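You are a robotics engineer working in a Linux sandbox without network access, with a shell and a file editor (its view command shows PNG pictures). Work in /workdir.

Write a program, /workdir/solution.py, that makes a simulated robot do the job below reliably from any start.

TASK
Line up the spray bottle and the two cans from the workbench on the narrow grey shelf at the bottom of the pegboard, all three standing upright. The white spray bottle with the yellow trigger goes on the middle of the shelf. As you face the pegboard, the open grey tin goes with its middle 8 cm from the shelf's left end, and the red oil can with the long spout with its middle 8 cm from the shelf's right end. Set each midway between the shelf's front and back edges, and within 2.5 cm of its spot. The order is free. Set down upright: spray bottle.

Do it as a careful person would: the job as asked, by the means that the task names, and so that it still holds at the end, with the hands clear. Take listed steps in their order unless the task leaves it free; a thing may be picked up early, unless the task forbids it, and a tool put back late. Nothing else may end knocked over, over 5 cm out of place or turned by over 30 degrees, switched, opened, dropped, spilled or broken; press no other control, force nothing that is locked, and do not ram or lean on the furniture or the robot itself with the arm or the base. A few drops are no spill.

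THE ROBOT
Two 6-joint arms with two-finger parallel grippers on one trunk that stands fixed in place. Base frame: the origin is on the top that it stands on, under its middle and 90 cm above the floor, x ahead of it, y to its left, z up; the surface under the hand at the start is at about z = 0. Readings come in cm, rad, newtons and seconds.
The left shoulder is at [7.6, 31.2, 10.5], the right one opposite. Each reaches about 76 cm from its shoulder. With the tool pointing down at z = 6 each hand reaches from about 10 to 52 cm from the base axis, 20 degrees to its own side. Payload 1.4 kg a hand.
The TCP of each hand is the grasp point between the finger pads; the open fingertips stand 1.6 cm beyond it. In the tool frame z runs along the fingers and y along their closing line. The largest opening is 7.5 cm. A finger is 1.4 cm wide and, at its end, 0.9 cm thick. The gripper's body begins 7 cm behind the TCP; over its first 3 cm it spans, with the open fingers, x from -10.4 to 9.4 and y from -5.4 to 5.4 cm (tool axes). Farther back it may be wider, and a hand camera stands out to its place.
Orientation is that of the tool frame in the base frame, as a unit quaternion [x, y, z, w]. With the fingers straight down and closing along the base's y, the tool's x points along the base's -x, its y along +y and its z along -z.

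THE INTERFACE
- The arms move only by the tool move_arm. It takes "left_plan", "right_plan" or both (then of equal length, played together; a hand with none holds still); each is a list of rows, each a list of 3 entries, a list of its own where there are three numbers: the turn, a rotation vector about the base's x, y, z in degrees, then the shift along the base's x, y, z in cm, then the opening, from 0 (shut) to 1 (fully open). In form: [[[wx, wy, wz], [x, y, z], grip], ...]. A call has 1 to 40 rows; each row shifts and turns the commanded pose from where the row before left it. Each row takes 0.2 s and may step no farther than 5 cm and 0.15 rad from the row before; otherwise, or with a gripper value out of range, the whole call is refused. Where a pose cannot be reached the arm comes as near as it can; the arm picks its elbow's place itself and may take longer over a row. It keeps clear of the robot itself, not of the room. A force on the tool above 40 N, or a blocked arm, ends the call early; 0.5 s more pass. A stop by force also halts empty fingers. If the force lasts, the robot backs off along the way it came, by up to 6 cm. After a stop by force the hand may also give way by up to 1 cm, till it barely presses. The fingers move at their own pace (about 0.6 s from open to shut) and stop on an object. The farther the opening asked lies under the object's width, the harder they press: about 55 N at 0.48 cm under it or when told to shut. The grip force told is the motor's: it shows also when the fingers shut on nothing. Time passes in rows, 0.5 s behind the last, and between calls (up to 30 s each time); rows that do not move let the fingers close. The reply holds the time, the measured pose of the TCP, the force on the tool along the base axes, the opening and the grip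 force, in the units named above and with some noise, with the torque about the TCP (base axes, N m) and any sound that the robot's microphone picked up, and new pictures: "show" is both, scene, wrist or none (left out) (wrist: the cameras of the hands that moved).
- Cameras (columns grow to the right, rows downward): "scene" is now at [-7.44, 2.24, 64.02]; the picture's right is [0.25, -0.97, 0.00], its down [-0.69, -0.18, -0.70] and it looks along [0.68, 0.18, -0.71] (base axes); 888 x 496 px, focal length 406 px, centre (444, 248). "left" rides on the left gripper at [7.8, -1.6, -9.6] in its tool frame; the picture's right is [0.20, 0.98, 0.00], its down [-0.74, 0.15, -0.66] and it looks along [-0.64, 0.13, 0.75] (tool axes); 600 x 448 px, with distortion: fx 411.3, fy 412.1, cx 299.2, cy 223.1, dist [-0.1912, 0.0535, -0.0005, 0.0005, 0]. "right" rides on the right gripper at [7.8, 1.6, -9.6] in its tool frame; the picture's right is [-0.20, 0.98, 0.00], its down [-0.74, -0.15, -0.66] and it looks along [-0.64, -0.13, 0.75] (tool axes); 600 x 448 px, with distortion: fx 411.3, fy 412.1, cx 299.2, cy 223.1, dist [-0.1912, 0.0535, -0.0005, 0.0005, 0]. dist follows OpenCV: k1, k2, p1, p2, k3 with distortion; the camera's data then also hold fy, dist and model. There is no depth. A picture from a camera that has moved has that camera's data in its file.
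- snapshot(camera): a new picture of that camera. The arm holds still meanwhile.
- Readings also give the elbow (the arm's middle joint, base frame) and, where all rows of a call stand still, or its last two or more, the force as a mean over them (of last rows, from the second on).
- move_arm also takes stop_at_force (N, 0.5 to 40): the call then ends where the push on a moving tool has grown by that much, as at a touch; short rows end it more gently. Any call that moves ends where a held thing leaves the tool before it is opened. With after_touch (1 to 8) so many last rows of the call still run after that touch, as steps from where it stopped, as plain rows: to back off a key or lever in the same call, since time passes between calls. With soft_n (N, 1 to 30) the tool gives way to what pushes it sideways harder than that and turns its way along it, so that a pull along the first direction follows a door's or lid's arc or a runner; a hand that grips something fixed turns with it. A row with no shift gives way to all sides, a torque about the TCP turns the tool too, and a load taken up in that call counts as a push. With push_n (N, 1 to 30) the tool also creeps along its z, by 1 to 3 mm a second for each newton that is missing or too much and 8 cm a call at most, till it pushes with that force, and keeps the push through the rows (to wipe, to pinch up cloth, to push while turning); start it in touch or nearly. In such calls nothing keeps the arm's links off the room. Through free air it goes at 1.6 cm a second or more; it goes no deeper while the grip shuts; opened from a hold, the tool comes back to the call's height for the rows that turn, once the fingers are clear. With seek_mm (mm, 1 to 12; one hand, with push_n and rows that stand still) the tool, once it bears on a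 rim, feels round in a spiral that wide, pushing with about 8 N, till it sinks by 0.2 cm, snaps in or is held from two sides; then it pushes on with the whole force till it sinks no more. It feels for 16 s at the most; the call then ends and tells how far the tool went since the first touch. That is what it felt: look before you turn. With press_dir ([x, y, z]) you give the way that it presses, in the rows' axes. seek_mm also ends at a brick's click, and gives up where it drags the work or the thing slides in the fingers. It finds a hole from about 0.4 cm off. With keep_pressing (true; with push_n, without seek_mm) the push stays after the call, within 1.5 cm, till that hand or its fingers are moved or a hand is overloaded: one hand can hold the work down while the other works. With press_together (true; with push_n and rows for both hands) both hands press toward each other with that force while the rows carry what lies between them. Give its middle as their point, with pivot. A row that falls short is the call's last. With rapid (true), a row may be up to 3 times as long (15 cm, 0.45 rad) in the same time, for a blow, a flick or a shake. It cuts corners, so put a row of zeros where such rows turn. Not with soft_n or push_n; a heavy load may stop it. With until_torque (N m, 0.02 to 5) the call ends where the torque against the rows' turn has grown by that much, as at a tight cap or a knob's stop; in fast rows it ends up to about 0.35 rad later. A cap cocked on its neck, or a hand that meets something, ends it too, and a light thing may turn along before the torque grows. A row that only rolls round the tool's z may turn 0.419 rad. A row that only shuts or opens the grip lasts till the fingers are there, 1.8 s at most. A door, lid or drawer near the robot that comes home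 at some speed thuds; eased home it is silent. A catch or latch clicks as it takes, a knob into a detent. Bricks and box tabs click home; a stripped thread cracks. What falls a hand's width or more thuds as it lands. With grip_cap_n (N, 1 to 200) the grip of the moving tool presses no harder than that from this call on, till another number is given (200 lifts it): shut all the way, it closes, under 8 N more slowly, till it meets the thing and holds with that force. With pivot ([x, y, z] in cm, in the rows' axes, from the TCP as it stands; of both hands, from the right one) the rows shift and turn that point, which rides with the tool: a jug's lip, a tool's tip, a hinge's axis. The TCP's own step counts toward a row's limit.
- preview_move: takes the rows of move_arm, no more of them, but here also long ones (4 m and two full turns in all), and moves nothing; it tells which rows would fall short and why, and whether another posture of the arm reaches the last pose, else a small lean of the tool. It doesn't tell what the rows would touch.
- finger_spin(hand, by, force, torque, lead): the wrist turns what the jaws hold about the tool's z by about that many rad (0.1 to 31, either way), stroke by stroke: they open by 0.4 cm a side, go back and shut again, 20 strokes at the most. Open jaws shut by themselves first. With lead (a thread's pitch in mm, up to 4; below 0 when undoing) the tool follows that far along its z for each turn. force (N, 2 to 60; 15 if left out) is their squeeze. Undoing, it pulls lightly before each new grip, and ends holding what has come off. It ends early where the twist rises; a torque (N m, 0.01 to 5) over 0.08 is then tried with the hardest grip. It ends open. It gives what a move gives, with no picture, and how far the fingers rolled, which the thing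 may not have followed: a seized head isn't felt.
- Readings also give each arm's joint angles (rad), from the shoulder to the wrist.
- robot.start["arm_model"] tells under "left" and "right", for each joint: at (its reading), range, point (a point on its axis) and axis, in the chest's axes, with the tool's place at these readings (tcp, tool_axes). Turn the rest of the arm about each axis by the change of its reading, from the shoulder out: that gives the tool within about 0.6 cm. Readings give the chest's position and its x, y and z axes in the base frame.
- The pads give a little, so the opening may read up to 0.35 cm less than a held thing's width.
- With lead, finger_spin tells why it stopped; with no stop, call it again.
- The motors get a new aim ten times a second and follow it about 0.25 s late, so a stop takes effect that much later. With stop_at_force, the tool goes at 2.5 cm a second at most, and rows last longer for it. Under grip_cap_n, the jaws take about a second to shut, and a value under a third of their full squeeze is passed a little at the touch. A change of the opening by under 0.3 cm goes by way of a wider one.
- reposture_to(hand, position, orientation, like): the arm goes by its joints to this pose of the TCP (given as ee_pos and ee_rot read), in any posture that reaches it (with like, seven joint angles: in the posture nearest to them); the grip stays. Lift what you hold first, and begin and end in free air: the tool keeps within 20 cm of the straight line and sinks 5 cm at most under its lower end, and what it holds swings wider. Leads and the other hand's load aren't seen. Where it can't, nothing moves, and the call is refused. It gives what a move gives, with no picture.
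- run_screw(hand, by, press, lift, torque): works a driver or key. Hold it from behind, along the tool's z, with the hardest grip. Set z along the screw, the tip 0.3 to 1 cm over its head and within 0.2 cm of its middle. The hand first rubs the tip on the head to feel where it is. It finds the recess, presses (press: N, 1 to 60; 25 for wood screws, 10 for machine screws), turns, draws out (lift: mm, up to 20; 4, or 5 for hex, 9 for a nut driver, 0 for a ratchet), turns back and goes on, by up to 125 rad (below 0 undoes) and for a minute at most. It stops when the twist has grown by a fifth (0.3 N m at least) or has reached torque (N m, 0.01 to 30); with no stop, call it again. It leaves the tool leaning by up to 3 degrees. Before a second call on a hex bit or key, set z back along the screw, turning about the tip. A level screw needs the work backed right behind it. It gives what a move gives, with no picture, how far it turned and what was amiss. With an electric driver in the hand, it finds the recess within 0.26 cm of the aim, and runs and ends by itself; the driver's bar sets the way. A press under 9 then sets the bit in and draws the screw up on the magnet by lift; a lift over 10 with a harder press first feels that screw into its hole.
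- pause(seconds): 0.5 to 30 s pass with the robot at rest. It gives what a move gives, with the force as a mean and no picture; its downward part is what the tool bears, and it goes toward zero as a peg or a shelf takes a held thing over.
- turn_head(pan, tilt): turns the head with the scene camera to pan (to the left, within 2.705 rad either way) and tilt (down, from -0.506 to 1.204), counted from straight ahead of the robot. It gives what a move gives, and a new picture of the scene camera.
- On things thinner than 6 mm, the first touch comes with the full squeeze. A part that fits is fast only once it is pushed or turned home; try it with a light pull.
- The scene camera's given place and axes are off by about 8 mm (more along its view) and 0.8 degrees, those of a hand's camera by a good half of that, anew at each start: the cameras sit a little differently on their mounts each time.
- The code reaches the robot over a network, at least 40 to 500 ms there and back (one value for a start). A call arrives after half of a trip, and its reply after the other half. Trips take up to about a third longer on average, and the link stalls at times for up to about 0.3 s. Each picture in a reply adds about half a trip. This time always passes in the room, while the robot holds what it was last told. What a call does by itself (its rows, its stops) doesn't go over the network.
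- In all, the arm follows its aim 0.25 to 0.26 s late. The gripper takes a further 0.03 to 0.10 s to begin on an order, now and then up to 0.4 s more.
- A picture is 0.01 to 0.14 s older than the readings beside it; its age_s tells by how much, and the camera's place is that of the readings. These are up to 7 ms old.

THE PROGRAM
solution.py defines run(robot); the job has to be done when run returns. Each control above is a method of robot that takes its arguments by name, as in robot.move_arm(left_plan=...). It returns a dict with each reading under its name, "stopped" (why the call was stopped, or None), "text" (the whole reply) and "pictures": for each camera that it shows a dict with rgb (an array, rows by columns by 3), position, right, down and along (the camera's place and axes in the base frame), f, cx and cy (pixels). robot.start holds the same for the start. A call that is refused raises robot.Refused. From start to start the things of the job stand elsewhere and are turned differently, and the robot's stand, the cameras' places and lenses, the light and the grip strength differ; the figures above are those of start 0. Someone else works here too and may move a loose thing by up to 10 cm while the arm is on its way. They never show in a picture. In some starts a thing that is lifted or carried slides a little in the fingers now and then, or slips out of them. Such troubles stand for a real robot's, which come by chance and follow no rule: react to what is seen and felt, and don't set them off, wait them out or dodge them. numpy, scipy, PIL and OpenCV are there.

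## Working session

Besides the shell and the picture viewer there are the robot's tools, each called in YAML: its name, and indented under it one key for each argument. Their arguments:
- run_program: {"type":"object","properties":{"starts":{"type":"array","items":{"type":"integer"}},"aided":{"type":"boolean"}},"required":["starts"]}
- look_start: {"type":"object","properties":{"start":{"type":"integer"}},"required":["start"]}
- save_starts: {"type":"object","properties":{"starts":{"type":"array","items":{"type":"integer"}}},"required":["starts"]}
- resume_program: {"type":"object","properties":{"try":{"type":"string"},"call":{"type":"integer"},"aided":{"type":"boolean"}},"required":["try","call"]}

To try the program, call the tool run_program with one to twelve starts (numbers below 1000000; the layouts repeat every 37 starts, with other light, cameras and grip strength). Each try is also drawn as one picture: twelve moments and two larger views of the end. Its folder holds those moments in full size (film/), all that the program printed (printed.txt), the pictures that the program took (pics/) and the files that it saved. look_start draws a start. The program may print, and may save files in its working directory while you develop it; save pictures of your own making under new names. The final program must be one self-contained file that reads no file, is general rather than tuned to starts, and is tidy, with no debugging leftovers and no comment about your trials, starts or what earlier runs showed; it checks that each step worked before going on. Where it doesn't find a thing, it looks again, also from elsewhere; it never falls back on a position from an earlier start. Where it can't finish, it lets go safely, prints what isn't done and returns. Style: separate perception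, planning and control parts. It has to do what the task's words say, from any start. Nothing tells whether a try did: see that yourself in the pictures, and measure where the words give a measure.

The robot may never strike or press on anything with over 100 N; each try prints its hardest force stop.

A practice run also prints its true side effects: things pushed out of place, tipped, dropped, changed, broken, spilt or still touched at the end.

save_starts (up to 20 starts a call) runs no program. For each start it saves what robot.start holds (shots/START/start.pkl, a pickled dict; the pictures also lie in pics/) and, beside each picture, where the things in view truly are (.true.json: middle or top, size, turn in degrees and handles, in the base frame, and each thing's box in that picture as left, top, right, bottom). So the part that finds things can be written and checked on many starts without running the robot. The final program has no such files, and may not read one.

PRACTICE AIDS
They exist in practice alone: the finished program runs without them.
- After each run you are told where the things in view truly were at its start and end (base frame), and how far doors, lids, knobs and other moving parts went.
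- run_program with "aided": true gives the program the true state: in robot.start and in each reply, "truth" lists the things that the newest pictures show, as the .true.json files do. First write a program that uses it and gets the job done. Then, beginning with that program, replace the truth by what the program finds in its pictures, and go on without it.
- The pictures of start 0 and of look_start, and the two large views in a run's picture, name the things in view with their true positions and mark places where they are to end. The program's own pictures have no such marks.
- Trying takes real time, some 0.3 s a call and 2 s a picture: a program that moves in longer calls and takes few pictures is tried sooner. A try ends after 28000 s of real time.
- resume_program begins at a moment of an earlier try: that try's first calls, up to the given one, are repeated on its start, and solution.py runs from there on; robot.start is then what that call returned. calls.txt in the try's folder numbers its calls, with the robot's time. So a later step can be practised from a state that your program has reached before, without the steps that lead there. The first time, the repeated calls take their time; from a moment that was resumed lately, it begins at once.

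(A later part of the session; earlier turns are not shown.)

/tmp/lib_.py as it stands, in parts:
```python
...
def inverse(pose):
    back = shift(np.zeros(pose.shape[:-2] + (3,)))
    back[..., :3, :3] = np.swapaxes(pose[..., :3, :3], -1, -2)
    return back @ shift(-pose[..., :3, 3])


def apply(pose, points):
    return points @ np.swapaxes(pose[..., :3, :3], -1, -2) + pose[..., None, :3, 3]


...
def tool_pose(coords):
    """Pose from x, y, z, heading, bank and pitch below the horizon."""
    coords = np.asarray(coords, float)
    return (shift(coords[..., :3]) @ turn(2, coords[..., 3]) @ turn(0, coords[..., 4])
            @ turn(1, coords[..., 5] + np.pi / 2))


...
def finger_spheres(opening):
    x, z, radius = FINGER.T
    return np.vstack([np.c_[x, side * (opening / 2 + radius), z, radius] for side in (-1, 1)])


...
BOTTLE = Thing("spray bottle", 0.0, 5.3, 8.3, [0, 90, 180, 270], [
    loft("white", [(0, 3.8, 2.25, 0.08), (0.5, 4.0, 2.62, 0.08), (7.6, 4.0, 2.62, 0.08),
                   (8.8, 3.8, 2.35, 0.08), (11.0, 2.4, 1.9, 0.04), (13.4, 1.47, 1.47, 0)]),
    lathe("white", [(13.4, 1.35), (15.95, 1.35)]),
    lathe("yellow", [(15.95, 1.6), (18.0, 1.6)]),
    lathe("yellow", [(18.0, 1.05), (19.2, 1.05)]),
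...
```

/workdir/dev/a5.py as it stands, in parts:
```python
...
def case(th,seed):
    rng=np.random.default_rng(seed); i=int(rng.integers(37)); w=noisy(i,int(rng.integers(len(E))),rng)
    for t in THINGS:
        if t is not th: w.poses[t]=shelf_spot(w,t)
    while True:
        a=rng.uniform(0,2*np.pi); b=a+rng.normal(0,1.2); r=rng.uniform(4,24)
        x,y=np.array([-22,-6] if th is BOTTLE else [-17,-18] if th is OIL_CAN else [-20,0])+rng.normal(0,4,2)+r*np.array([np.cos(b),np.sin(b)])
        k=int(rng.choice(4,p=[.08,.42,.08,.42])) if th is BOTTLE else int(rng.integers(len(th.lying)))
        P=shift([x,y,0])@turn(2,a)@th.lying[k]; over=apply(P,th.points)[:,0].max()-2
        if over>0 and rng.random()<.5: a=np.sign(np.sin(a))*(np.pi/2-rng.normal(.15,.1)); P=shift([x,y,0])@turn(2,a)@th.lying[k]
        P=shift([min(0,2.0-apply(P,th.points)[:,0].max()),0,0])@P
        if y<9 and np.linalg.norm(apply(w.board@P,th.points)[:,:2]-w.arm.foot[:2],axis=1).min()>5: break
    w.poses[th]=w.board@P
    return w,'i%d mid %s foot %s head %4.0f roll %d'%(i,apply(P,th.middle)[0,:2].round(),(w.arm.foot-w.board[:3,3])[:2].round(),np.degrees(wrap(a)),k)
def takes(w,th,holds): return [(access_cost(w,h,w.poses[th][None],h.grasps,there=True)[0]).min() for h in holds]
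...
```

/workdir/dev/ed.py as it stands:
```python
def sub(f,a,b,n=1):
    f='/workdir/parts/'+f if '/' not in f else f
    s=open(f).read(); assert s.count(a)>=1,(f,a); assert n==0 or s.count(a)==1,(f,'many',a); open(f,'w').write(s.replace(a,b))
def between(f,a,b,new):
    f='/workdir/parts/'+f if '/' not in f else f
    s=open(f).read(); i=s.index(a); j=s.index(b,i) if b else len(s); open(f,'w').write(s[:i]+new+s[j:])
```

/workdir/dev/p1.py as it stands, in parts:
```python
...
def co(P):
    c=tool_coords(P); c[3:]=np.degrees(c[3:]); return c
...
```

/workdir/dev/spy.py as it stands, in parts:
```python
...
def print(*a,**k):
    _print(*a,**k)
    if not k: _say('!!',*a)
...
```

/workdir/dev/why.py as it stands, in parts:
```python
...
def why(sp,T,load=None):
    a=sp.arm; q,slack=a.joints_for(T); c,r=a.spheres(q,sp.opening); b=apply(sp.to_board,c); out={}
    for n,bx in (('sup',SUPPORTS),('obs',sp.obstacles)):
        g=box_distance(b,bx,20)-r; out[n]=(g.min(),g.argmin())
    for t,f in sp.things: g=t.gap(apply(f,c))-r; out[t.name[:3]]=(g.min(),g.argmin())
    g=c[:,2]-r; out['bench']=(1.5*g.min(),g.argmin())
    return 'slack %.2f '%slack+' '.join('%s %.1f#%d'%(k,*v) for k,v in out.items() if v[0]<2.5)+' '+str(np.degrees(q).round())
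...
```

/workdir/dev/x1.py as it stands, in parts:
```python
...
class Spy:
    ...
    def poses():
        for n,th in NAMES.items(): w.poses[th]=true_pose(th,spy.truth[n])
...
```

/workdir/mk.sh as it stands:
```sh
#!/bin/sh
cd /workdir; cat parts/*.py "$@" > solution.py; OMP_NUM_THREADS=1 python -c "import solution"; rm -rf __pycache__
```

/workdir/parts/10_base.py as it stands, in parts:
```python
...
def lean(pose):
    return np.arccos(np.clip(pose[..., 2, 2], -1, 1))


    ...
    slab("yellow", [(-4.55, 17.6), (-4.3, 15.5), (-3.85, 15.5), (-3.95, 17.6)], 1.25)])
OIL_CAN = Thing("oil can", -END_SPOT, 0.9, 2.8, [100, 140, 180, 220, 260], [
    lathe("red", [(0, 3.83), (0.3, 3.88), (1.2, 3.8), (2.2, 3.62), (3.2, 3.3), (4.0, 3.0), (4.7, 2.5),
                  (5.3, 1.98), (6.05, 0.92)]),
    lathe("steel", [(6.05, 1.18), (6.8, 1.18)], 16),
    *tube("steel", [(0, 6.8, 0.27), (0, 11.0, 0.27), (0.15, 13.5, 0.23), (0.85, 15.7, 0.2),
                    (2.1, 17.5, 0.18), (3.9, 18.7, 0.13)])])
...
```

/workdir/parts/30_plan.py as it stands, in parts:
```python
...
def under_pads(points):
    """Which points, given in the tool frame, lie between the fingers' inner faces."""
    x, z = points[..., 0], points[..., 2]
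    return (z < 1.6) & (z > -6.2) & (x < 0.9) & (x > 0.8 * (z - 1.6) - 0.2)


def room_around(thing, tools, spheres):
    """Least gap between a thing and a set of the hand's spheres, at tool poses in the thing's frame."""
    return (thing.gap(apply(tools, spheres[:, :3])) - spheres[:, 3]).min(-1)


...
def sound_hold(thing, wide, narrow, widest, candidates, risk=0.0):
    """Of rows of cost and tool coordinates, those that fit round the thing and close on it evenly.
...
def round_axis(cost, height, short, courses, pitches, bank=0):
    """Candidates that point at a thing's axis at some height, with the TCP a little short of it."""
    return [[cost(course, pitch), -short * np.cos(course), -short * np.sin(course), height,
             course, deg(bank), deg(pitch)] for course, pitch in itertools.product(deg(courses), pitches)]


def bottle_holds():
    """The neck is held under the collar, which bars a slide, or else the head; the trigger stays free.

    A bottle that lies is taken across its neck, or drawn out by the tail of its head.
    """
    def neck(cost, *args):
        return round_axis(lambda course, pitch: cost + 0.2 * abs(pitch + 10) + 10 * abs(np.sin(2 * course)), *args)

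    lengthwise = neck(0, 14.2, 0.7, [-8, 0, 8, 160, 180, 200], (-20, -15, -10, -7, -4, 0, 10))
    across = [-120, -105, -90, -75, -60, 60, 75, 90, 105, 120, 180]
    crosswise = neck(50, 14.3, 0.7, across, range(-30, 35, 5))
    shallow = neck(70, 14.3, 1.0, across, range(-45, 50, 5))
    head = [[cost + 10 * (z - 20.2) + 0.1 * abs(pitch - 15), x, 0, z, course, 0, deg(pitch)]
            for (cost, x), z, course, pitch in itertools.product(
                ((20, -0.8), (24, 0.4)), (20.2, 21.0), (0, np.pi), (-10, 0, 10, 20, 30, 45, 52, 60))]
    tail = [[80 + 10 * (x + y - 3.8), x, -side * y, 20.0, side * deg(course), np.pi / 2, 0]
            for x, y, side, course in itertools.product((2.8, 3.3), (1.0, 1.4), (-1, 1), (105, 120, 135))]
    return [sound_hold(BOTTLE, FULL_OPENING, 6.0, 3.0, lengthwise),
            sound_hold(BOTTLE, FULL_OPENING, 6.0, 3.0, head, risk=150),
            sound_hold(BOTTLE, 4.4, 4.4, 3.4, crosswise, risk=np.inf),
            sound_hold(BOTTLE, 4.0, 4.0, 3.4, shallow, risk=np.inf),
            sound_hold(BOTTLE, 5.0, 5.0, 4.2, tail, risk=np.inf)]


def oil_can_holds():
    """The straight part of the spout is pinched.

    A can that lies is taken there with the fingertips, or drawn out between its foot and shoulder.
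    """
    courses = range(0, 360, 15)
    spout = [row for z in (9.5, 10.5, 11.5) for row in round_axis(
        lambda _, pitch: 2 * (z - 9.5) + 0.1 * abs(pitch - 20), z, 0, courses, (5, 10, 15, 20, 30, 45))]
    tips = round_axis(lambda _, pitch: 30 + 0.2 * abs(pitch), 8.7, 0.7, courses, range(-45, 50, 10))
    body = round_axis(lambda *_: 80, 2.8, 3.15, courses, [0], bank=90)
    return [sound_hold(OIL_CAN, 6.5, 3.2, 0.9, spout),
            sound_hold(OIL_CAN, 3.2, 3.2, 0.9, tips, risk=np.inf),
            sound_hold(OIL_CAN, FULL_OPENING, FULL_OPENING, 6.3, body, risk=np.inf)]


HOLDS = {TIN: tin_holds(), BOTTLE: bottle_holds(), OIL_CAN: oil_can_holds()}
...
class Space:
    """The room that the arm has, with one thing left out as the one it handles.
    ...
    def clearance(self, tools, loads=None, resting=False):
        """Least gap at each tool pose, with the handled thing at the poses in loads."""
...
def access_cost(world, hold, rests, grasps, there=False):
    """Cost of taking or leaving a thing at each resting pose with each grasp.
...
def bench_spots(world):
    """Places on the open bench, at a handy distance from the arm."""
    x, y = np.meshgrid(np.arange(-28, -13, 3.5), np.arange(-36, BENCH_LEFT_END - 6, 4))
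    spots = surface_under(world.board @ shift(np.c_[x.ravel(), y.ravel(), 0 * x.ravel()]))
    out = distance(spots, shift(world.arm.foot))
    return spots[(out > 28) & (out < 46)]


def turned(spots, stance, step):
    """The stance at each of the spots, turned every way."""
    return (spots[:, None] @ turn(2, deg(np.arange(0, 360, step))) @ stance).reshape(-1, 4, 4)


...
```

```bash
cd /workdir/dev && sed -i 's/-END_SPOT, 0.9, 2.8, \[100/-END_SPOT, 0.9, 2.6, [100/' ../parts/10_base.py; cat > a7.py <<'E'
from a5 import *
from why import why
th=OIL_CAN; print(np.degrees(lean(th.lying)))
w,d=case(th,0)
spots=bench_spots(w); stand=turned(spots[::3],np.eye(4),30)
for hi,h in enumerate(HOLDS[th]):
    lv=access_cost(w,h,stand[:60],h.grasps).min(0); C=np.array([co(g) for g in h.grasps]); pit=np.round(np.degrees(np.arcsin(-h.grasps[:,2,2]))).astype(int); rolled=h.grasps[:,2,0]>0
    print('hold',hi,'leave',{(int(p),bool(r)):round(float(lv[(pit==p)&(rolled==r)].min())) if np.isfinite(lv[(pit==p)&(rolled==r)].min()) else None for p in np.unique(pit) for r in (False,True) if ((pit==p)&(rolled==r)).any()})
    for k in (0,1,2):
        ly=turned(spots[5::6],th.lying[k],30); tk=access_cost(w,h,ly,h.grasps).min(0); j=np.argmin(tk+lv)
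        print('  roll',k,'take',tk.min().round(),co(h.grasps[tk.argmin()]),'both',(tk+lv)[j].round(),co(h.grasps[j]))
E
OMP_NUM_THREADS=1 python a7.py
```

```text
[104. 106. 107. 106. 104.]
hold 0 leave {(5, False): 2, (5, True): None, (10, False): 2, (10, True): 120, (15, False): 2, (15, True): 116, (20, False): 2, (20, True): 106, (30, False): 2, (30, True): 92, (45, False): 2, (45, True): 67}
  roll 0 take inf [ 0.   0.   9.5 -0.   0.   5. ] both inf [ 0.   0.   9.5 -0.   0.   5. ]
  roll 1 take inf [ 0.   0.   9.5 -0.   0.   5. ] both inf [ 0.   0.   9.5 -0.   0.   5. ]
  roll 2 take inf [ 0.   0.   9.5 -0.   0.   5. ] both inf [ 0.   0.   9.5 -0.   0.   5. ]
hold 1 leave {(-45, False): None, (-35, False): None, (-25, False): None, (-15, False): None, (-5, False): None, (5, False): None, (5, True): None, (15, False): 3, (15, True): None, (25, False): 2, (25, True): 102, (35, False): 2, (35, True): 83, (45, False): 2, (45, True): 67}
  roll 0 take 13.0 [  0.2   0.7   8.7  75.    0.  145. ] both 40.0 [   0.2    0.7    8.7 -105.     0.    15. ]
  roll 1 take 24.0 [  0.5   0.5   8.7  45.    0.  145. ] both 107.0 [  0.5   0.5   8.7  45.    0.  145. ]
  roll 2 take 22.0 [  0.7  -0.    8.7  -0.    0.  145. ] both 56.0 [  0.7  -0.    8.7 180.    0.   15. ]
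hold 2 leave {(0, False): None, (0, True): None}
  roll 0 take 8.0 [   1.6    2.7    2.8 -120.    90.    -0. ] both inf [-2.2 -2.2  2.8 45.  90.  -0. ]
  roll 1 take 10.0 [   2.7    1.6    2.8 -150.    90.    -0. ] both inf [-2.2 -2.2  2.8 45.  90.  -0. ]
  roll 2 take 10.0 [  2.7  -1.6   2.8 150.   90.   -0. ] both inf [-2.2 -2.2  2.8 45.  90.  -0. ]
```

```bash
cd /workdir/dev && cat > /tmp/e.py <<'E'
import sys; sys.path.insert(0,'/workdir/dev')
from ed import *
sub('10_base.py','''[(0, 3.83), (0.3, 3.88), (1.2, 3.8), (2.2, 3.62), (3.2, 3.3), (4.0, 3.0), (4.7, 2.5),
                  (5.3, 1.98), (6.05, 0.92)]''','''[(0, 3.83), (0.3, 3.88), (1.6, 3.75), (3.3, 3.32), (4.0, 3.0), (4.7, 2.5), (5.3, 1.98),
                  (6.05, 0.92)]''')
sub('10_base.py','0.9, 2.6, [100','0.9, 2.0, [100')
f='30_plan.py'
sub(f,'''    tips = round_axis(lambda _, pitch: 30 + 0.2 * abs(pitch), 8.7, 0.7, courses, range(-45, 50, 10))
''','''    tips = round_axis(lambda _, pitch: 30 + 0.2 * abs(pitch), 8.4, 0.8, courses, range(-44, 50, 8))
''')
sub(f,'sound_hold(OIL_CAN, 3.2, 3.2, 0.9, tips','sound_hold(OIL_CAN, 2.6, 2.6, 0.9, tips')
sub('/workdir/dev/a5.py','int(rng.integers(len(th.lying)))','int(rng.choice(5,p=[.32,.12,.12,.12,.32])) if th is OIL_CAN else 0')
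E
python /tmp/e.py; export OMP_NUM_THREADS=1; (python a7.py > /tmp/r0.txt 2>&1 & python a5.py oil 60 f > /tmp/r1.txt 2>&1; wait); cut -c1-330 /tmp/r0.txt | sed -n '1p;6,9p'; cut -c1-150 /tmp/r1.txt
```

```text
[104. 104. 104. 104. 103.]
hold 1 leave {(-44, False): None, (-36, False): None, (-28, False): None, (-20, False): None, (-12, False): None, (-4, False): None, (4, False): None, (12, False): 10, (12, True): None, (20, False): 2, (20, True): 279, (28, True): 97, (36, True): 81, (44, True): 68}
  roll 0 take 9.0 [  0.2   0.8   8.4  75.    0.  144. ] both 39.0 [   0.2    0.8    8.4 -105.     0.    12. ]
  roll 1 take 9.0 [  0.6   0.6   8.4  45.    0.  144. ] both 56.0 [   0.4    0.7    8.4 -120.     0.    12. ]
  roll 2 take 7.0 [  0.8  -0.    8.4  -0.    0.  144. ] both 40.0 [  0.8  -0.    8.4 180.    0.   12. ]
[(719, np.float64(0.9)), (320, np.float64(0.5)), (20, np.float64(5.5))]
2 i30 mid [-6. -8.] foot [-46.  -2.] head   20 roll 1 no take
5 i24 mid [-7. -1.] foot [-52.   3.] head   16 roll 1 no take
10 i28 mid [ -2. -31.] foot [-46.   7.] head  -57 roll 3 no take
11 i4 mid [-13.  -2.] foot [-54.   2.] head   47 roll 3 [ inf 176.  inf] BAD UCK ['oil  4s
12 i22 mid [-1. -4.] foot [-46.   3.] head   87 roll 0 no take
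13 i33 mid [ -0. -33.] foot [-46.   8.] head   77 roll 0 no take
24 i14 mid [ -2. -23.] foot [-49. -13.] head  -93 roll 0 [ inf 305.  inf] BAD UCK ['oil  5s
28 i24 mid [  1. -16.] foot [-52.   3.] head  -72 roll 4 no take
34 i2 mid [ -1. -25.] foot [-51.   3.] head  -86 roll 4 no take
35 i3 mid [ -9. -42.] foot [-49.   7.] head  -33 roll 4 [ inf 180.  inf] BAD UCK ['oil  4s
39 i36 mid [-3. -8.] foot [-46.  -1.] head   82 roll 0 no take
40 i20 mid [-7. -2.] foot [-51.   2.] head  122 roll 0 no take
43 i18 mid [ -3. -10.] foot [-53.   3.] head   95 roll 0 no take
49 i1 mid [-11. -19.] foot [-45.  -4.] head   -2 roll 1 [ inf 173.  inf] BAD UCK ['oil  4s
58 i18 mid [ -3. -11.] foot [-51.   2.] head   82 roll 4 no take
== take 49 ok 45 of 60
```

```bash
cd /workdir/dev && sed -i 's/round_axis(lambda \*_: 80, 2.8, 3.15, courses/round_axis(lambda *_: 80, 2.95, 3.2, courses/' ../parts/30_plan.py; cat > a8.py <<'E'
from a5 import *
from why import why
th={'oil':OIL_CAN,'bot':BOTTLE}[sys.argv[1]]; h=HOLDS[th][int(sys.argv[2])]; print(len(h.grasps))
for s in map(int,sys.argv[3:]):
    w,d=case(th,s); sp=Space(w,h.wide,th); T=w.poses[th]@h.grasps; g=sp.clearance(T); j=g.argmax()
    print(s,d,np.round(takes(w,th,[h])),co(T[j]),'%.1f'%g[j],why(sp,T[j]))
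E
OMP_NUM_THREADS=1 python a8.py oil 2 2 5 10 12 13 28 34 39 40 43 58
```

```text
22
2 i30 mid [-6. -8.] foot [-46.  -2.] head   20 roll 1 [inf] [ 39.4  23.5   5.1 -69.6 -14.   35. ] -0.1 slack 0.56 sup -0.1#12 spr 1.8#12 [ 10.  17. 110.  49.  56.  74.]
5 i24 mid [-7. -1.] foot [-52.   3.] head   16 roll 1 [inf] [ 44.2  27.5   4.4 -73.3 -14.   20. ] -1.2 slack 0.32 sup 1.5#12 gre 2.3#12 bench -1.2#35 [15. 39. 91. 66. 70. 85.]
10 i28 mid [ -2. -31.] foot [-46.   7.] head  -57 roll 3 [inf] [  50.1   -1.3    3.  -146.4  -14.    -5. ] -10.0 slack -1.00 sup -5.6#12 bench -8.2#35 [-21.  95.  14. 170.  55. 174.]
12 i22 mid [-1. -4.] foot [-46.   3.] head   87 roll 0 [inf] [ 48.7  16.9   5.9  -2.9 -14.   55. ] -3.3 slack 1.22 sup -3.3#15 spr 0.2#14 [-12.  16. 105.  18.   5. -13.]
13 i33 mid [ -0. -33.] foot [-46.   8.] head   77 roll 0 [inf] [ 48.8 -16.1   5.3 -12.8 -14.   40. ] -0.5 slack 1.05 sup -0.5#73 [-50.  49.  62.  17. -22. -31.]
28 i24 mid [  1. -16.] foot [-52.   3.] head  -72 roll 4 [inf] [54.6 15.9  5.9 18.3 13.  55. ] -4.3 slack 0.66 sup -4.3#13 [-23.  43.  62.  50. -33. -28.]
34 i2 mid [ -1. -25.] foot [-51.   3.] head  -86 roll 4 [inf] [53.9  7.3  5.9  3.4 13.  55. ] -3.2 slack 0.67 sup -3.2#13 [-31.  47.  56.  50. -30. -21.]
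39 i36 mid [-3. -8.] foot [-46.  -1.] head   82 roll 0 [inf] [ 46.   18.4   5.3  -7.9 -14.   40. ] -2.0 slack 0.77 sup -2.0#15 [-12.   4. 131.  -7.   7. -11.]
40 i20 mid [-7. -2.] foot [-51.   2.] head  122 roll 0 [inf] [ 51.6  19.8   5.3  32.4 -14.   40. ] -2.1 slack 0.98 sup -2.1#15 [-20.  20. 110.   7. -32. -45.]
43 i18 mid [ -3. -10.] foot [-53.   3.] head   95 roll 0 [inf] [ 53.8  11.    5.3   4.8 -14.   40. ] -2.0 slack 1.21 sup -2.0#15 [-26.  25. 106.   3. -16. -27.]
58 i18 mid [ -3. -11.] foot [-51.   2.] head   82 roll 4 [inf] [ 50.7  11.4   5.1  -7.7 -13.   35. ] 0.3 slack 1.03 sup 0.3#15 [-25.  19. 116. -12.  -7. -15.]
```

```bash
cd /workdir/dev && OMP_NUM_THREADS=1 python - <<'E'
from p1 import *
th=OIL_CAN
for z,b in((2.8,3.15),(2.95,3.2),(2.9,3.2),(3.0,3.1)):
    c=np.array(round_axis(lambda *_:0,z,b,range(0,360,30),[0],bank=90)); P=tool_pose(c[:,1:])
    r=room_around(th,P,finger_spheres(7.5)); o=[]
    for p in P:
        pts=apply(inverse(p),th.points); a=pts[under_pads(pts)&(np.abs(pts[:,1])<3.75),1]; o.append((np.ptp(a),a.max()+a.min()))
    np.set_printoptions(precision=2); print(z,b,r,np.array(o)[:4].ravel())
E
```

```text
2.8 3.15 [0.3  0.3  0.39 0.3  0.39 0.39 0.3  0.39 0.39 0.3  0.3  0.6 ] [ 5.41 -0.19  5.51 -0.09  5.51 -0.09  5.41 -0.19]
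2.95 3.2 [0.3  0.3  0.39 0.3  0.39 0.39 0.3  0.39 0.39 0.3  0.3  0.5 ] [ 5.41 -0.49  5.51 -0.39  5.51 -0.39  5.41 -0.49]
2.9 3.2 [0.3  0.3  0.39 0.3  0.39 0.39 0.3  0.39 0.39 0.3  0.3  0.5 ] [ 5.41 -0.39  5.51 -0.29  5.51 -0.29  5.41 -0.39]
3.0 3.1 [0.39 0.39 0.48 0.39 0.48 0.48 0.39 0.48 0.48 0.39 0.39 0.5 ] [ 5.62 -0.38  5.62 -0.38  5.62 -0.38  5.62 -0.38]
```

```bash
cd /workdir/dev && sed -i 's/round_axis(lambda \*_: 80, 2.95, 3.2, courses/round_axis(lambda *_: 80, 3.0, 3.1, range(0, 360, 6)/' ../parts/30_plan.py; export OMP_NUM_THREADS=1; (python a8.py bot 4 5 12 13 15 21 27 28 41 58 > /tmp/r0.txt 2>&1 & python a5.py oil 60 f > /tmp/r1.txt 2>&1; wait); cut -c1-200 /tmp/r0.txt /tmp/r1.txt; cd .. && ./mk.sh dev/spy.py; grep -n "turn_head" runs/041_start219/calls.txt | head -3
```

```text
15
5 i24 mid [-4. -9.] foot [-52.   3.] head  -85 roll 3 [inf] [50.6  8.9  2.5  4.9  5.  45. ] -0.3 slack 1.03 sup -0.3#15 bench 1.0#40 [-33.  36.  91.  21. -29. -27.]
12 i22 mid [-5.  8.] foot [-46.   3.] head   87 roll 1 [inf] [44.6 43.4  2.5 -2.9 -5.  45. ] -0.5 slack 0.93 sup -0.5#15 gre 1.6#15 bench 1.0#57 [ 28.  12. 122.   4.  24.  22.]
13 i33 mid [ -6. -21.] foot [-46.   8.] head   77 roll 1 [inf] [ 45.3  10.4   2.5 -12.8  -5.   45. ] -1.0 slack 0.94 sup -1.0#15 oil 1.5#15 bench 1.0#57 [-27.  14. 121.  -4.  -9. -11.]
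15 i34 mid [-5.  0.] foot [-51.  -6.] head   82 roll 3 [inf] [  55.9   45.     0.1   -7.9   -5.  -105. ] -10.0 slack -1.00 sup 0.4#35 bench -33.7#12 [ 16. 124.  13. 209. -10. -20.]
21 i11 mid [-4.  4.] foot [-51.  -6.] head   73 roll 3 [inf] [  58.8   46.9    0.1  -18.3   -5.  -105. ] -10.0 slack -1.00 sup -0.7#35 bench -32.2#12 [ 19. 122.  13. 212. -13. -35.]
27 i0 mid [-7.  4.] foot [-46.   4.] head   72 roll 3 [inf] [  51.1   38.1    0.1  -18.7   -5.  -105. ] -10.0 slack -1.00 bench -37.8#12 [  9. 128.  13. 206. -11. -25.]
28 i24 mid [-7. -4.] foot [-52.   3.] head  -72 roll 3 [inf] [50.4 13.6  2.5 18.3  5.  45. ] 0.1 slack 0.91 sup 0.1#15 oil 1.4#15 bench 1.0#40 [-29.  28.  98.  18. -36. -32.]
41 i24 mid [-9.  6.] foot [-51.   2.] head   53 roll 1 [inf] [ 50.7  42.7   2.9 143.3   5.  120. ] 1.1 slack 0.02 sup 1.5#35 bench 2.0#40 [  29.   35.   91.   44.   28. -117.]
58 i18 mid [-3.  1.] foot [-51.   2.] head   82 roll 3 [inf] [  58.1   37.1    0.1   -7.7   -5.  -105. ] -10.0 slack -1.00 sup -0.3#35 bench -32.8#12 [  3. 123.  13. 209.  -9.  -6.]
[(719, np.float64(0.9)), (320, np.float64(0.5)), (101, np.float64(5.6))]
5 i24 mid [-7. -1.] foot [-52.   3.] head   16 roll 1 no take
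6 i16 mid [-7. -3.] foot [-51.   3.] head   44 roll 4 no take
10 i28 mid [ -2. -31.] foot [-46.   7.] head  -57 roll 3 no take
21 i11 mid [-4. -8.] foot [-51.  -6.] head   73 roll 4 no take
24 i14 mid [ -2. -23.] foot [-49. -13.] head  -93 roll 0 [ inf 305.  inf] BAD UCK ['oil  5s
27 i0 mid [-5. -8.] foot [-46.   4.] head   72 roll 4 no take
28 i24 mid [  1. -16.] foot [-52.   3.] head  -72 roll 4 no take
35 i3 mid [ -9. -42.] foot [-49.   7.] head  -33 roll 4 [ inf 180.  inf] BAD UCK ['oil  4s
49 i1 mid [-11. -19.] foot [-45.  -4.] head   -2 roll 1 [ inf 173.  inf] BAD UCK ['oil  5s
58 i18 mid [ -3. -11.] foot [-51.   2.] head   82 roll 4 no take
== take 53 ok 50 of 60
1:1 1.4 s turn_head
81:81 246.1 s turn_head
82:82 253.3 s turn_head
```

```bash
cd /workdir && sed -i 's/(-1, 1), (105, 120, 135))\]/(-1, 1), (105, 120, 135, 142))]/' parts/30_plan.py && ./mk.sh dev/spy.py
```

```text
(no output)
```

resume_program:
  try: "041_start219"
  call: 195
  aided: true

```text
start 219: the program ran to its end; ended at 1694 s after 348 calls; force stops 0; side effects: oil can tipped; oil can is still touched; oil can was dropped, not set down; picture: runs/043_start219/film.png
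truly, at the start (base frame, cm): degreaser spray bottle middle [25.1, 35.8, 11.2], turned 0.0 degrees; nut tin middle [53.2, 46.5, 3.0], turned -92.0 degrees; oil can middle [30.2, 16.6, 9.4], turned -16.0 degrees; bench scale tare button middle [38.7, -35.5, 1.9], slid to -0.0 (shut 0.0, open 0.2); bench scale middle [47.3, -30.0, 0.9], turned -90.0 degrees; clogged sanding disc middle [30.0, -14.5, 0.1], turned -60.0 degrees; ink pad lid middle [36.6, -48.9, 0.2], turned to 180.0 degrees (shut 0.0, open 180.0); ink pad middle [36.6, -56.0, 0.7], turned 0.0 degrees
truly, at the end (base frame, cm): degreaser spray bottle middle [51.3, 36.9, 37.0], turned 1.0 degrees; pegboard shelf top [52.7, 37.0, 25.8], turned -90.0 degrees; oil can middle [9.5, 39.1, 5.8], turned 106.0 degrees; bench scale tare button middle [38.7, -35.5, 1.9], slid to -0.0 (shut 0.0, open 0.2); bench scale middle [47.3, -30.0, 0.9], turned -90.0 degrees; degreaser spray bottle trigger middle [48.2, 36.8, 43.8], turned to -0.0 degrees (shut 0.0, open 20.0); clogged sanding disc middle [30.0, -14.5, 0.1], turned -60.0 degrees; ink pad lid middle [36.6, -48.9, 0.2], turned to 180.0 degrees (shut 0.0, open 180.0); ink pad middle [36.6, -56.0, 0.7], turned 0.0 degrees; spanner middle [55.8, 20.6, 57.2], turned 168.0 degrees; blue backing pad middle [47.3, -27.0, 55.0], turned 30.0 degrees
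truly, parts that move: bench scale tare button slides from 0 (shut) to 2 (open) mm: -0 at the start, -0 to -0 on the way, -0 at the end; ink pad lid turns from 0 (shut) to 180 (open) degrees: 180 at the start, 180 to 180 on the way, 180 at the end; degreaser spray bottle trigger turns from 0 (shut) to 20 (open) degrees: -0 at the start, -0 to -0 on the way, -0 at the end
Looking again: the hand camera does not show the oil can.
Looking again: the hand camera does not show the oil can.
Looking again: the hand camera does not show the oil can.
Looking again: the hand camera does not show the oil can.
Looking again: the hand camera does not show the oil can.
Looking again: the hand camera does not show the oil can.
Looking again: the oil can is not in the fingers.
Looking again: the hand camera does not show the oil can.
Looking again: the hand camera does not show the oil can.
Looking again: the hand camera does not show the oil can.
Looking again: the hand camera does not show the oil can.
Looking again: the oil can is not in the fingers.
Looking again: the hand camera does not show the oil can.
Looking again: the hand camera does not show the oil can.
Not done: the oil can does not stand on its spot.
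```

```bash
cd /workdir && cat dev/ex.sh; grep -v "hand_gauge" runs/043_start219/log.txt | cut -c1-190 | sed -n '1,95p'
```

```text
#!/bin/sh
# ex.sh RUN FROM TO : compact excerpt
awk -v a=$2 -v b=$3 '/^[0-9]+ t/{n=$1} n>=a&&n<=b' /workdir/runs/$1/log.txt | grep -v "hand_gauge\|fit_resting\|search" | sed 's/survey/sv/;s/travel/tr/;s/deliver/dl/;s/lead \[[^]]*\]//;s/  */ /g;s/ [0-9.]*s$//;s/sight_held/H/' | awk '/rows 1 (both|wrist|scene)/{printf "%s ",$1; next} /rows 3 \[/&&!/stopped/{next} {print}' | cut -c1-150
1 t521 find_board/<genexpr>/turn_head rows 0  [26.1 48.7 32.8 34.7 -0.8 43.8] w 3.2 lead [0. 0. 0. 0. 0. 0.] F [-1.  1.  0.] 
2 t522 advance/next_transfer/survey/travel rows 3  [24.4 48.4 33.  35.7 -0.1 41.9] w 7.52 lead [0. 0. 0. 0. 0. 0.] F [ 2. -1. -2.] 
3 t524 advance/next_transfer/survey rows 1 wrist [24.4 48.4 33.  35.7 -0.1 41.9] w 7.52 lead [0. 0. 0. 0. 0. 0.] F [ 1. -2. -2.] 
4 t525 advance/next_transfer/survey/look rows 1 both [24.4 48.4 33.  35.7 -0.1 41.9] w 7.52 lead [0. 0. 0. 0. 0. 0.] F [ 0. -1. -2.] 
      search gre q0.73 s0.81 err [-0.22 -0.26  0.06] tilt 1.2/0 yaw 81 true [53.2, 53.5, 28.8] 0.7s
      search spr q0.74 s0.95 err [ 0.64  0.2  -0.07] tilt 0.3/0 yaw 0 true [51.3, 36.9, 37.0] 2.4s
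      search oil q0.78 s0.30 err [16.06  9.51 -4.06] tilt 104.2/78 yaw -169 true [9.4, 39.0, 5.8] 20.8s
5 t551 advance/next_transfer/survey/travel rows 8  [24.6 41.4 37.4 29.3  0.5 25.9] w 7.52 lead [0. 0. 0. 0. 0. 0.] F [-1.  1. -2.] 
6 t552 advance/next_transfer/survey/travel/watch/look rows 1 both [24.6 41.4 37.4 29.3  0.5 25.9] w 7.52 lead [0. 0. 0. 0. 0. 0.] F [-1.  1. -2.] 
7 t555 advance/next_transfer/survey/travel rows 7  [26.3 35.7 41.1 23.3  0.5 13.2] w 7.52 lead [0. 0. 0. 0. 0. 0.] F [1. 2. 0.] 
8 t556 advance/next_transfer/survey/travel/watch/look rows 1 both [26.3 35.7 41.1 23.3  0.5 13.3] w 7.52 lead [0. 0. 0. 0. 0. 0.] F [0. 1. 0.] 
      fit_resting gre q0.69 s0.24 err [-0.37 -0.41  0.04] tilt 1.3/0 yaw 81 true [53.2, 53.5, 28.8] 0.2s
9 t559 advance/next_transfer/survey/travel rows 7  [28.  30.  44.9 17.6 -0.   0.1] w 7.52 lead [0. 0. 0. 0. 0. 0.] F [-0.  0. -3.] 
10 t560 advance/next_transfer/survey/look rows 1 both [28.  30.  44.9 17.6 -0.   0.1] w 7.52 lead [0. 0. 0. 0. 0. 0.] F [ 0.  0. -1.] 
      search oil q0.77 s1.00 err [ 8.47 11.99 -3.78] tilt 101.2/78 yaw 59 true [9.4, 39.0, 5.8] 18.0s
== transfer oil can cost 79 [ 17.1  50.5   2.   77.6  -0.3 111.2] -> [39.4 40.2  9.5 15.   0.  10. ]
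11 t581 advance/pick rows 2  [28.  30.2 45.1 17.7  0.2 -0.3] w 6.5 lead [0. 0. 0. 0. 0. 0.] F [-1. -2. -2.] 
12 t584 advance/pick/travel rows 9  [25.7 34.6 37.6 31.  -0.2 25.4] w 6.5 lead [0. 0. 0. 0. 0. 0.] F [-0. -1. -2.] 
13 t585 advance/pick/travel/watch/look rows 1 both [25.7 34.6 37.6 31.  -0.2 25.4] w 6.5 lead [0. 0. 0. 0. 0. 0.] F [-1. -2. -2.] 
      fit_resting gre q0.68 s0.21 err [ 0.17 -1.41 -0.  ] tilt 4.2/0 yaw 81 true [53.2, 53.5, 28.8] 0.2s
14 t588 advance/pick/travel rows 9  [23.7 39.6 29.7 41.2 -0.2 48.6] w 6.5 lead [0. 0. 0. 0. 0. 0.] F [ 1. -1.  2.] 
15 t589 advance/pick/travel/watch/look rows 1 both [23.7 39.6 29.6 41.2 -0.2 48.6] w 6.5 lead [0. 0. 0. 0. 0. 0.] F [-0. -1.  1.] 
16 t592 advance/pick/travel rows 9  [21.7 44.3 20.9 55.6  0.3 64.7] w 6.5 lead [0. 0. 0. 0. 0. 0.] F [-1. -0. -1.] 
17 t594 advance/pick/travel/watch/look rows 1 both [21.7 44.3 20.9 55.6  0.3 64.7] w 6.5 lead [0. 0. 0. 0. 0. 0.] F [-1. -0. -0.] 
      fit_resting oil q0.00 s0.00 err [ 8.49 11.92 -3.54] tilt 100.5/78 yaw 59 true [9.4, 39.0, 5.8] 0.1s
18 t598 advance/pick/travel rows 9  [19.5 48.3 12.9 69.8  0.1 83.7] w 6.5 lead [0. 0. 0. 0. 0. 0.] F [ 0. -2.  0.] 
19 t599 advance/pick/travel/watch/look rows 1 both [19.5 48.3 12.9 69.8  0.1 83.7] w 6.5 lead [0. 0. 0. 0. 0. 0.] F [-1. -1.  1.] 
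      fit_resting oil q0.00 s0.00 err [ 8.49 11.92 -3.54] tilt 100.5/78 yaw 59 true [9.4, 39.0, 5.8] 0.1s
20 t602 advance/pick/travel rows 8  [ 17.1  50.6   6.9  77.6   0.2 110.7] w 6.5 lead [0. 0. 0. 0. 0. 0.] F [-1. -3. -0.] 
21 t603 advance/pick/watch/look rows 1 both [ 17.2  50.6   6.9  77.6   0.1 110.7] w 6.5 lead [0. 0. 0. 0. 0. 0.] F [-2. -3. -0.] 
      fit_resting oil q0.97 s0.16 err [ 8.48 11.94 -3.53] tilt 100.5/78 yaw 59 true [9.4, 39.0, 5.8] 0.1s
      sight oil q0.23 s0.55 err [ 8.72 11.26 -3.27] tilt 101.9/78 yaw 51 true [9.4, 39.0, 5.8] 0.3s
!! Looking again: the hand camera does not show the oil can.
22 t610 advance/next_transfer/survey/rise rows 25  [ 17.1  50.6  27.9  72.1 -12.4  60. ] w 6.5 lead [0. 0. 0. 0. 0. 0.] F [ 0. -2. -3.] 
23 t613 advance/next_transfer/survey/travel rows 7  [20.6 49.4 30.4 54.3 -6.5 51.3] w 6.5 lead [0. 0. 0. 0. 0. 0.] F [-1.  0. -0.] 
24 t614 advance/next_transfer/survey/travel/watch/look rows 1 both [20.6 49.4 30.4 54.3 -6.5 51.3] w 6.5 lead [0. 0. 0. 0. 0. 0.] F [-1.  0. -1.] 
      fit_resting oil q0.00 s0.00 err [ 8.49 11.92 -3.54] tilt 100.5/78 yaw 59 true [9.4, 39.0, 5.8] 0.2s
25 t617 advance/next_transfer/survey/travel rows 7  [24.3 48.4 33.  35.8  0.  42.1] w 6.5 lead [0. 0. 0. 0. 0. 0.] F [0. 1. 3.] 
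26 t618 advance/next_transfer/survey/look rows 1 both [24.3 48.4 33.  35.8  0.  42.1] w 6.5 lead [0. 0. 0. 0. 0. 0.] F [0. 2. 2.] 
      fit_resting oil q0.00 s0.00 err [ 8.49 11.92 -3.54] tilt 100.5/78 yaw 59 true [9.4, 39.0, 5.8] 0.1s
      search oil q0.79 s0.28 err [17.62  9.45 -4.05] tilt 104.1/78 yaw -169 true [9.4, 39.0, 5.8] 21.4s
27 t642 advance/next_transfer/survey/travel rows 7  [25.4 42.1 37.2 29.3  0.  27.7] w 6.5 lead [0. 0. 0. 0. 0. 0.] F [-1.  2.  2.] 
28 t643 advance/next_transfer/survey/travel/watch/look rows 1 both [25.4 42.  37.1 29.4 -0.1 27.8] w 6.5 lead [0. 0. 0. 0. 0. 0.] F [0. 2. 2.] 
      fit_resting oil q0.85 s0.46 err [ 8.44 11.9  -3.55] tilt 100.5/78 yaw 59 true [9.4, 39.0, 5.8] 0.2s
29 t646 advance/next_transfer/survey/travel rows 7  [26.7 35.6 41.2 22.9 -0.  13.1] w 6.5 lead [0. 0. 0. 0. 0. 0.] F [ 0.  1. -2.] 
30 t648 advance/next_transfer/survey/travel/watch/look rows 1 both [26.7 35.6 41.2 22.9 -0.  13.1] w 6.5 lead [0. 0. 0. 0. 0. 0.] F [ 0.  2. -1.] 
      fit_resting gre q0.70 s0.31 err [-0.32 -0.35  0.06] tilt 0.9/0 yaw 81 true [53.2, 53.5, 28.8] 0.2s
31 t651 advance/next_transfer/survey/travel rows 7  [28.  29.9 44.9 17.5 -0.6 -0.1] w 6.5 lead [0. 0. 0. 0. 0. 0.] F [ 1.  0. -1.] 
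32 t652 advance/next_transfer/survey/look rows 1 both [28.  29.9 44.9 17.4 -0.5 -0.1] w 6.5 lead [0. 0. 0. 0. 0. 0.] F [1. 2. 0.] 
== transfer oil can cost 83 [ 17.   50.4   2.2  78.   -0.1 110.7] -> [39.4 40.2  9.5 15.   0.  10. ]
33 t655 advance/pick rows 2  [27.9 30.1 44.9 17.4 -0.2 -0.3] w 6.5 lead [0. 0. 0. 0. 0. 0.] F [-0.  2. -0.] 
34 t658 advance/pick/travel rows 9  [26.5 34.8 37.6 24.3 -0.2 25.1] w 6.5 lead [0. 0. 0. 0. 0. 0.] F [-1. -1. -2.] 
35 t659 advance/pick/travel/watch/look rows 1 both [26.5 34.8 37.7 24.3 -0.2 25.1] w 6.5 lead [0. 0. 0. 0. 0. 0.] F [ 0. -1. -2.] 
      fit_resting gre q0.69 s0.21 err [ 0.17 -1.39  0.  ] tilt 4.2/0 yaw 81 true [53.2, 53.5, 28.8] 0.3s
36 t663 advance/pick/travel rows 9  [23.6 39.2 30.3 40.  -0.2 47. ] w 6.5 lead [0. 0. 0. 0. 0. 0.] F [ 0. -0.  1.] 
37 t664 advance/pick/travel/watch/look rows 1 both [23.6 39.2 30.3 40.  -0.2 47. ] w 6.5 lead [0. 0. 0. 0. 0. 0.] F [ 0. -0.  0.] 
38 t667 advance/pick/travel rows 9  [21.2 44.  21.6 54.2 -0.  64.4] w 6.5 lead [0. 0. 0. 0. 0. 0.] F [-1. -0.  0.] 
39 t668 advance/pick/travel/watch/look rows 1 both [21.2 44.  21.6 54.2 -0.  64.4] w 6.5 lead [0. 0. 0. 0. 0. 0.] F [-1. -1.  1.] 
      fit_resting oil q0.00 s0.00 err [ 8.26 11.88 -3.6 ] tilt 100.9/78 yaw 60 true [9.4, 39.0, 5.8] 0.2s
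40 t672 advance/pick/travel rows 9  [18.9 48.1 13.4 66.9  0.2 84.7] w 6.5 lead [0. 0. 0. 0. 0. 0.] F [-1. -3. -2.] 
41 t674 advance/pick/travel/watch/look rows 1 both [18.9 48.1 13.4 66.8  0.2 84.7] w 6.5 lead [0. 0. 0. 0. 0. 0.] F [-0. -2. -2.] 
      fit_resting oil q0.00 s0.00 err [ 8.26 11.88 -3.6 ] tilt 100.9/78 yaw 60 true [9.4, 39.0, 5.8] 0.2s
42 t677 advance/pick/travel rows 8  [ 17.   50.4   7.   78.    0.3 110.1] w 6.5 lead [0. 0. 0. 0. 0. 0.] F [-1. -4. -0.] 
43 t678 advance/pick/watch/look rows 1 both [ 17.   50.5   7.   78.1   0.2 110.2] w 6.5 lead [0. 0. 0. 0. 0. 0.] F [-1. -2. -1.] 
      fit_resting oil q0.97 s0.14 err [ 8.26 11.9  -3.59] tilt 101.0/78 yaw 60 true [9.4, 39.0, 5.8] 0.1s
      sight oil q0.24 s0.55 err [ 8.63 11.24 -3.15] tilt 101.7/78 yaw 52 true [9.4, 39.0, 5.8] 0.3s
!! Looking again: the hand camera does not show the oil can.
44 t686 advance/next_transfer/survey/rise rows 25  [ 16.9  50.5  27.9  72.9 -12.2  60.4] w 6.5 lead [0. 0. 0. 0. 0. 0.] F [-1. -3. -4.] 
45 t688 advance/next_transfer/survey/travel rows 7  [20.6 49.4 30.4 54.4 -6.3 51.4] w 6.5 lead [0. 0. 0. 0. 0. 0.] F [0. 1. 0.] 
46 t689 advance/next_transfer/survey/travel/watch/look rows 1 both [20.7 49.4 30.4 54.4 -6.3 51.4] w 6.5 lead [0. 0. 0. 0. 0. 0.] F [-0. -0.  1.] 
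      fit_resting oil q0.00 s0.00 err [ 8.26 11.88 -3.6 ] tilt 100.9/78 yaw 60 true [9.4, 39.0, 5.8] 0.2s
47 t693 advance/next_transfer/survey/travel rows 7  [24.3 48.4 32.9 35.6 -0.3 42. ] w 6.5 lead [0. 0. 0. 0. 0. 0.] F [ 0. -1.  0.] 
48 t694 advance/next_transfer/survey/look rows 1 both [24.3 48.4 32.9 35.6 -0.3 42. ] w 6.5 lead [0. 0. 0. 0. 0. 0.] F [-0.  0.  1.] 
      fit_resting oil q0.00 s0.00 err [ 8.26 11.88 -3.6 ] tilt 100.9/78 yaw 60 true [9.4, 39.0, 5.8] 0.2s
      search oil q0.73 s0.32 err [18.93  9.43 -4.06] tilt 104.2/78 yaw -169 true [9.4, 39.0, 5.8] 24.4s
49 t721 advance/next_transfer/survey/travel rows 7  [25.5 41.9 37.  29.  -0.3 27.7] w 6.5 lead [0. 0. 0. 0. 0. 0.] F [-0.  1.  2.] 
50 t722 advance/next_transfer/survey/travel/watch/look rows 1 both [25.5 41.9 37.  29.  -0.3 27.7] w 6.5 lead [0. 0. 0. 0. 0. 0.] F [-1.  2.  2.] 
      fit_resting oil q0.86 s0.45 err [ 8.23 11.89 -3.6 ] tilt 101.3/78 yaw 60 true [9.4, 39.0, 5.8] 0.2s
51 t726 advance/next_transfer/survey/travel rows 7  [26.8 35.6 41.2 22.9  0.1 13. ] w 6.5 lead [0. 0. 0. 0. 0. 0.] F [-0.  1.  1.] 
52 t726 advance/next_transfer/survey/travel/watch/look rows 1 both [26.8 35.6 41.2 23.   0.1 13. ] w 6.5 lead [0. 0. 0. 0. 0. 0.] F [-0.  2.  2.] 
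      fit_resting gre q0.69 s0.28 err [-0.32 -0.36  0.06] tilt 0.9/0 yaw 81 true [53.2, 53.5, 28.8] 0.3s
53 t730 advance/next_transfer/survey/travel rows 7  [28.  30.  44.9 17.7 -0.2  0.1] w 6.5 lead [0. 0. 0. 0. 0. 0.] F [-1. -1.  1.] 
54 t731 advance/next_transfer/survey/look rows 1 both [28.  30.  44.9 17.6 -0.2 -0. ] w 6.5 lead [0. 0. 0. 0. 0. 0.] F [-1. -1.  1.] 
== transfer oil can cost 99 [ 16.6  49.5   3.1  80.8 -13.4 113.1] -> [38.6 36.2  8.4 -0.   0.  12. ]
55 t735 advance/pick rows 2  [28.  30.  45.  17.5  0.1 -0.4] w 2.6 lead [0. 0. 0. 0. 0. 0.] F [ 0.  0. -2.] 
56 t738 advance/pick/travel rows 9  [25.7 34.2 37.8 33.  -2.4 24.5] w 2.6 lead [0. 0. 0. 0. 0. 0.] F [ 0. -1.  0.] 
57 t739 advance/pick/travel/watch/look rows 1 both [25.7 34.2 37.8 33.  -2.4 24.5] w 2.6 lead [0. 0. 0. 0. 0. 0.] F [-1. -1.  0.] 
      fit_resting gre q0.70 s0.24 err [-0.38 -0.42  0.04] tilt 1.3/0 yaw 81 true [53.2, 53.5, 28.8] 0.2s
58 t743 advance/pick/travel rows 9  [23.6 39.  29.5 46.8 -5.2 44.9] w 2.6 lead [0. 0. 0. 0. 0. 0.] F [ 1. -1.  1.] 
59 t744 advance/pick/travel/watch/look rows 1 both [23.6 39.  29.5 46.8 -5.2 44.9] w 2.6 lead [0. 0. 0. 0. 0. 0.] F [ 0. -2.  1.] 
60 t747 advance/pick/travel rows 9  [20.8 43.6 21.  57.  -7.9 64.8] w 2.6 lead [0. 0. 0. 0. 0. 0.] F [ 0. -1. -1.] 
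61 t748 advance/pick/travel/watch/look rows 1 both [20.8 43.6 21.  57.  -7.9 64.8] w 2.6 lead [0. 0. 0. 0. 0. 0.] F [-0. -1. -2.] 
      fit_resting oil q0.00 s0.00 err [ 8.24 11.89 -3.64] tilt 101.1/78 yaw 59 true [9.4, 39.0, 5.8] 0.2s
62 t752 advance/pick/travel rows 8  [18.5 47.4 14.  69.6 -9.7 86.6] w 2.6 lead [0. 0. 0. 0. 0. 0.] F [ 0. -2. -3.] 
63 t753 advance/pick/travel/watch/look rows 1 both [18.5 47.4 14.  69.6 -9.7 86.6] w 2.6 lead [0. 0. 0. 0. 0. 0.] F [ 0. -2. -2.] 
```

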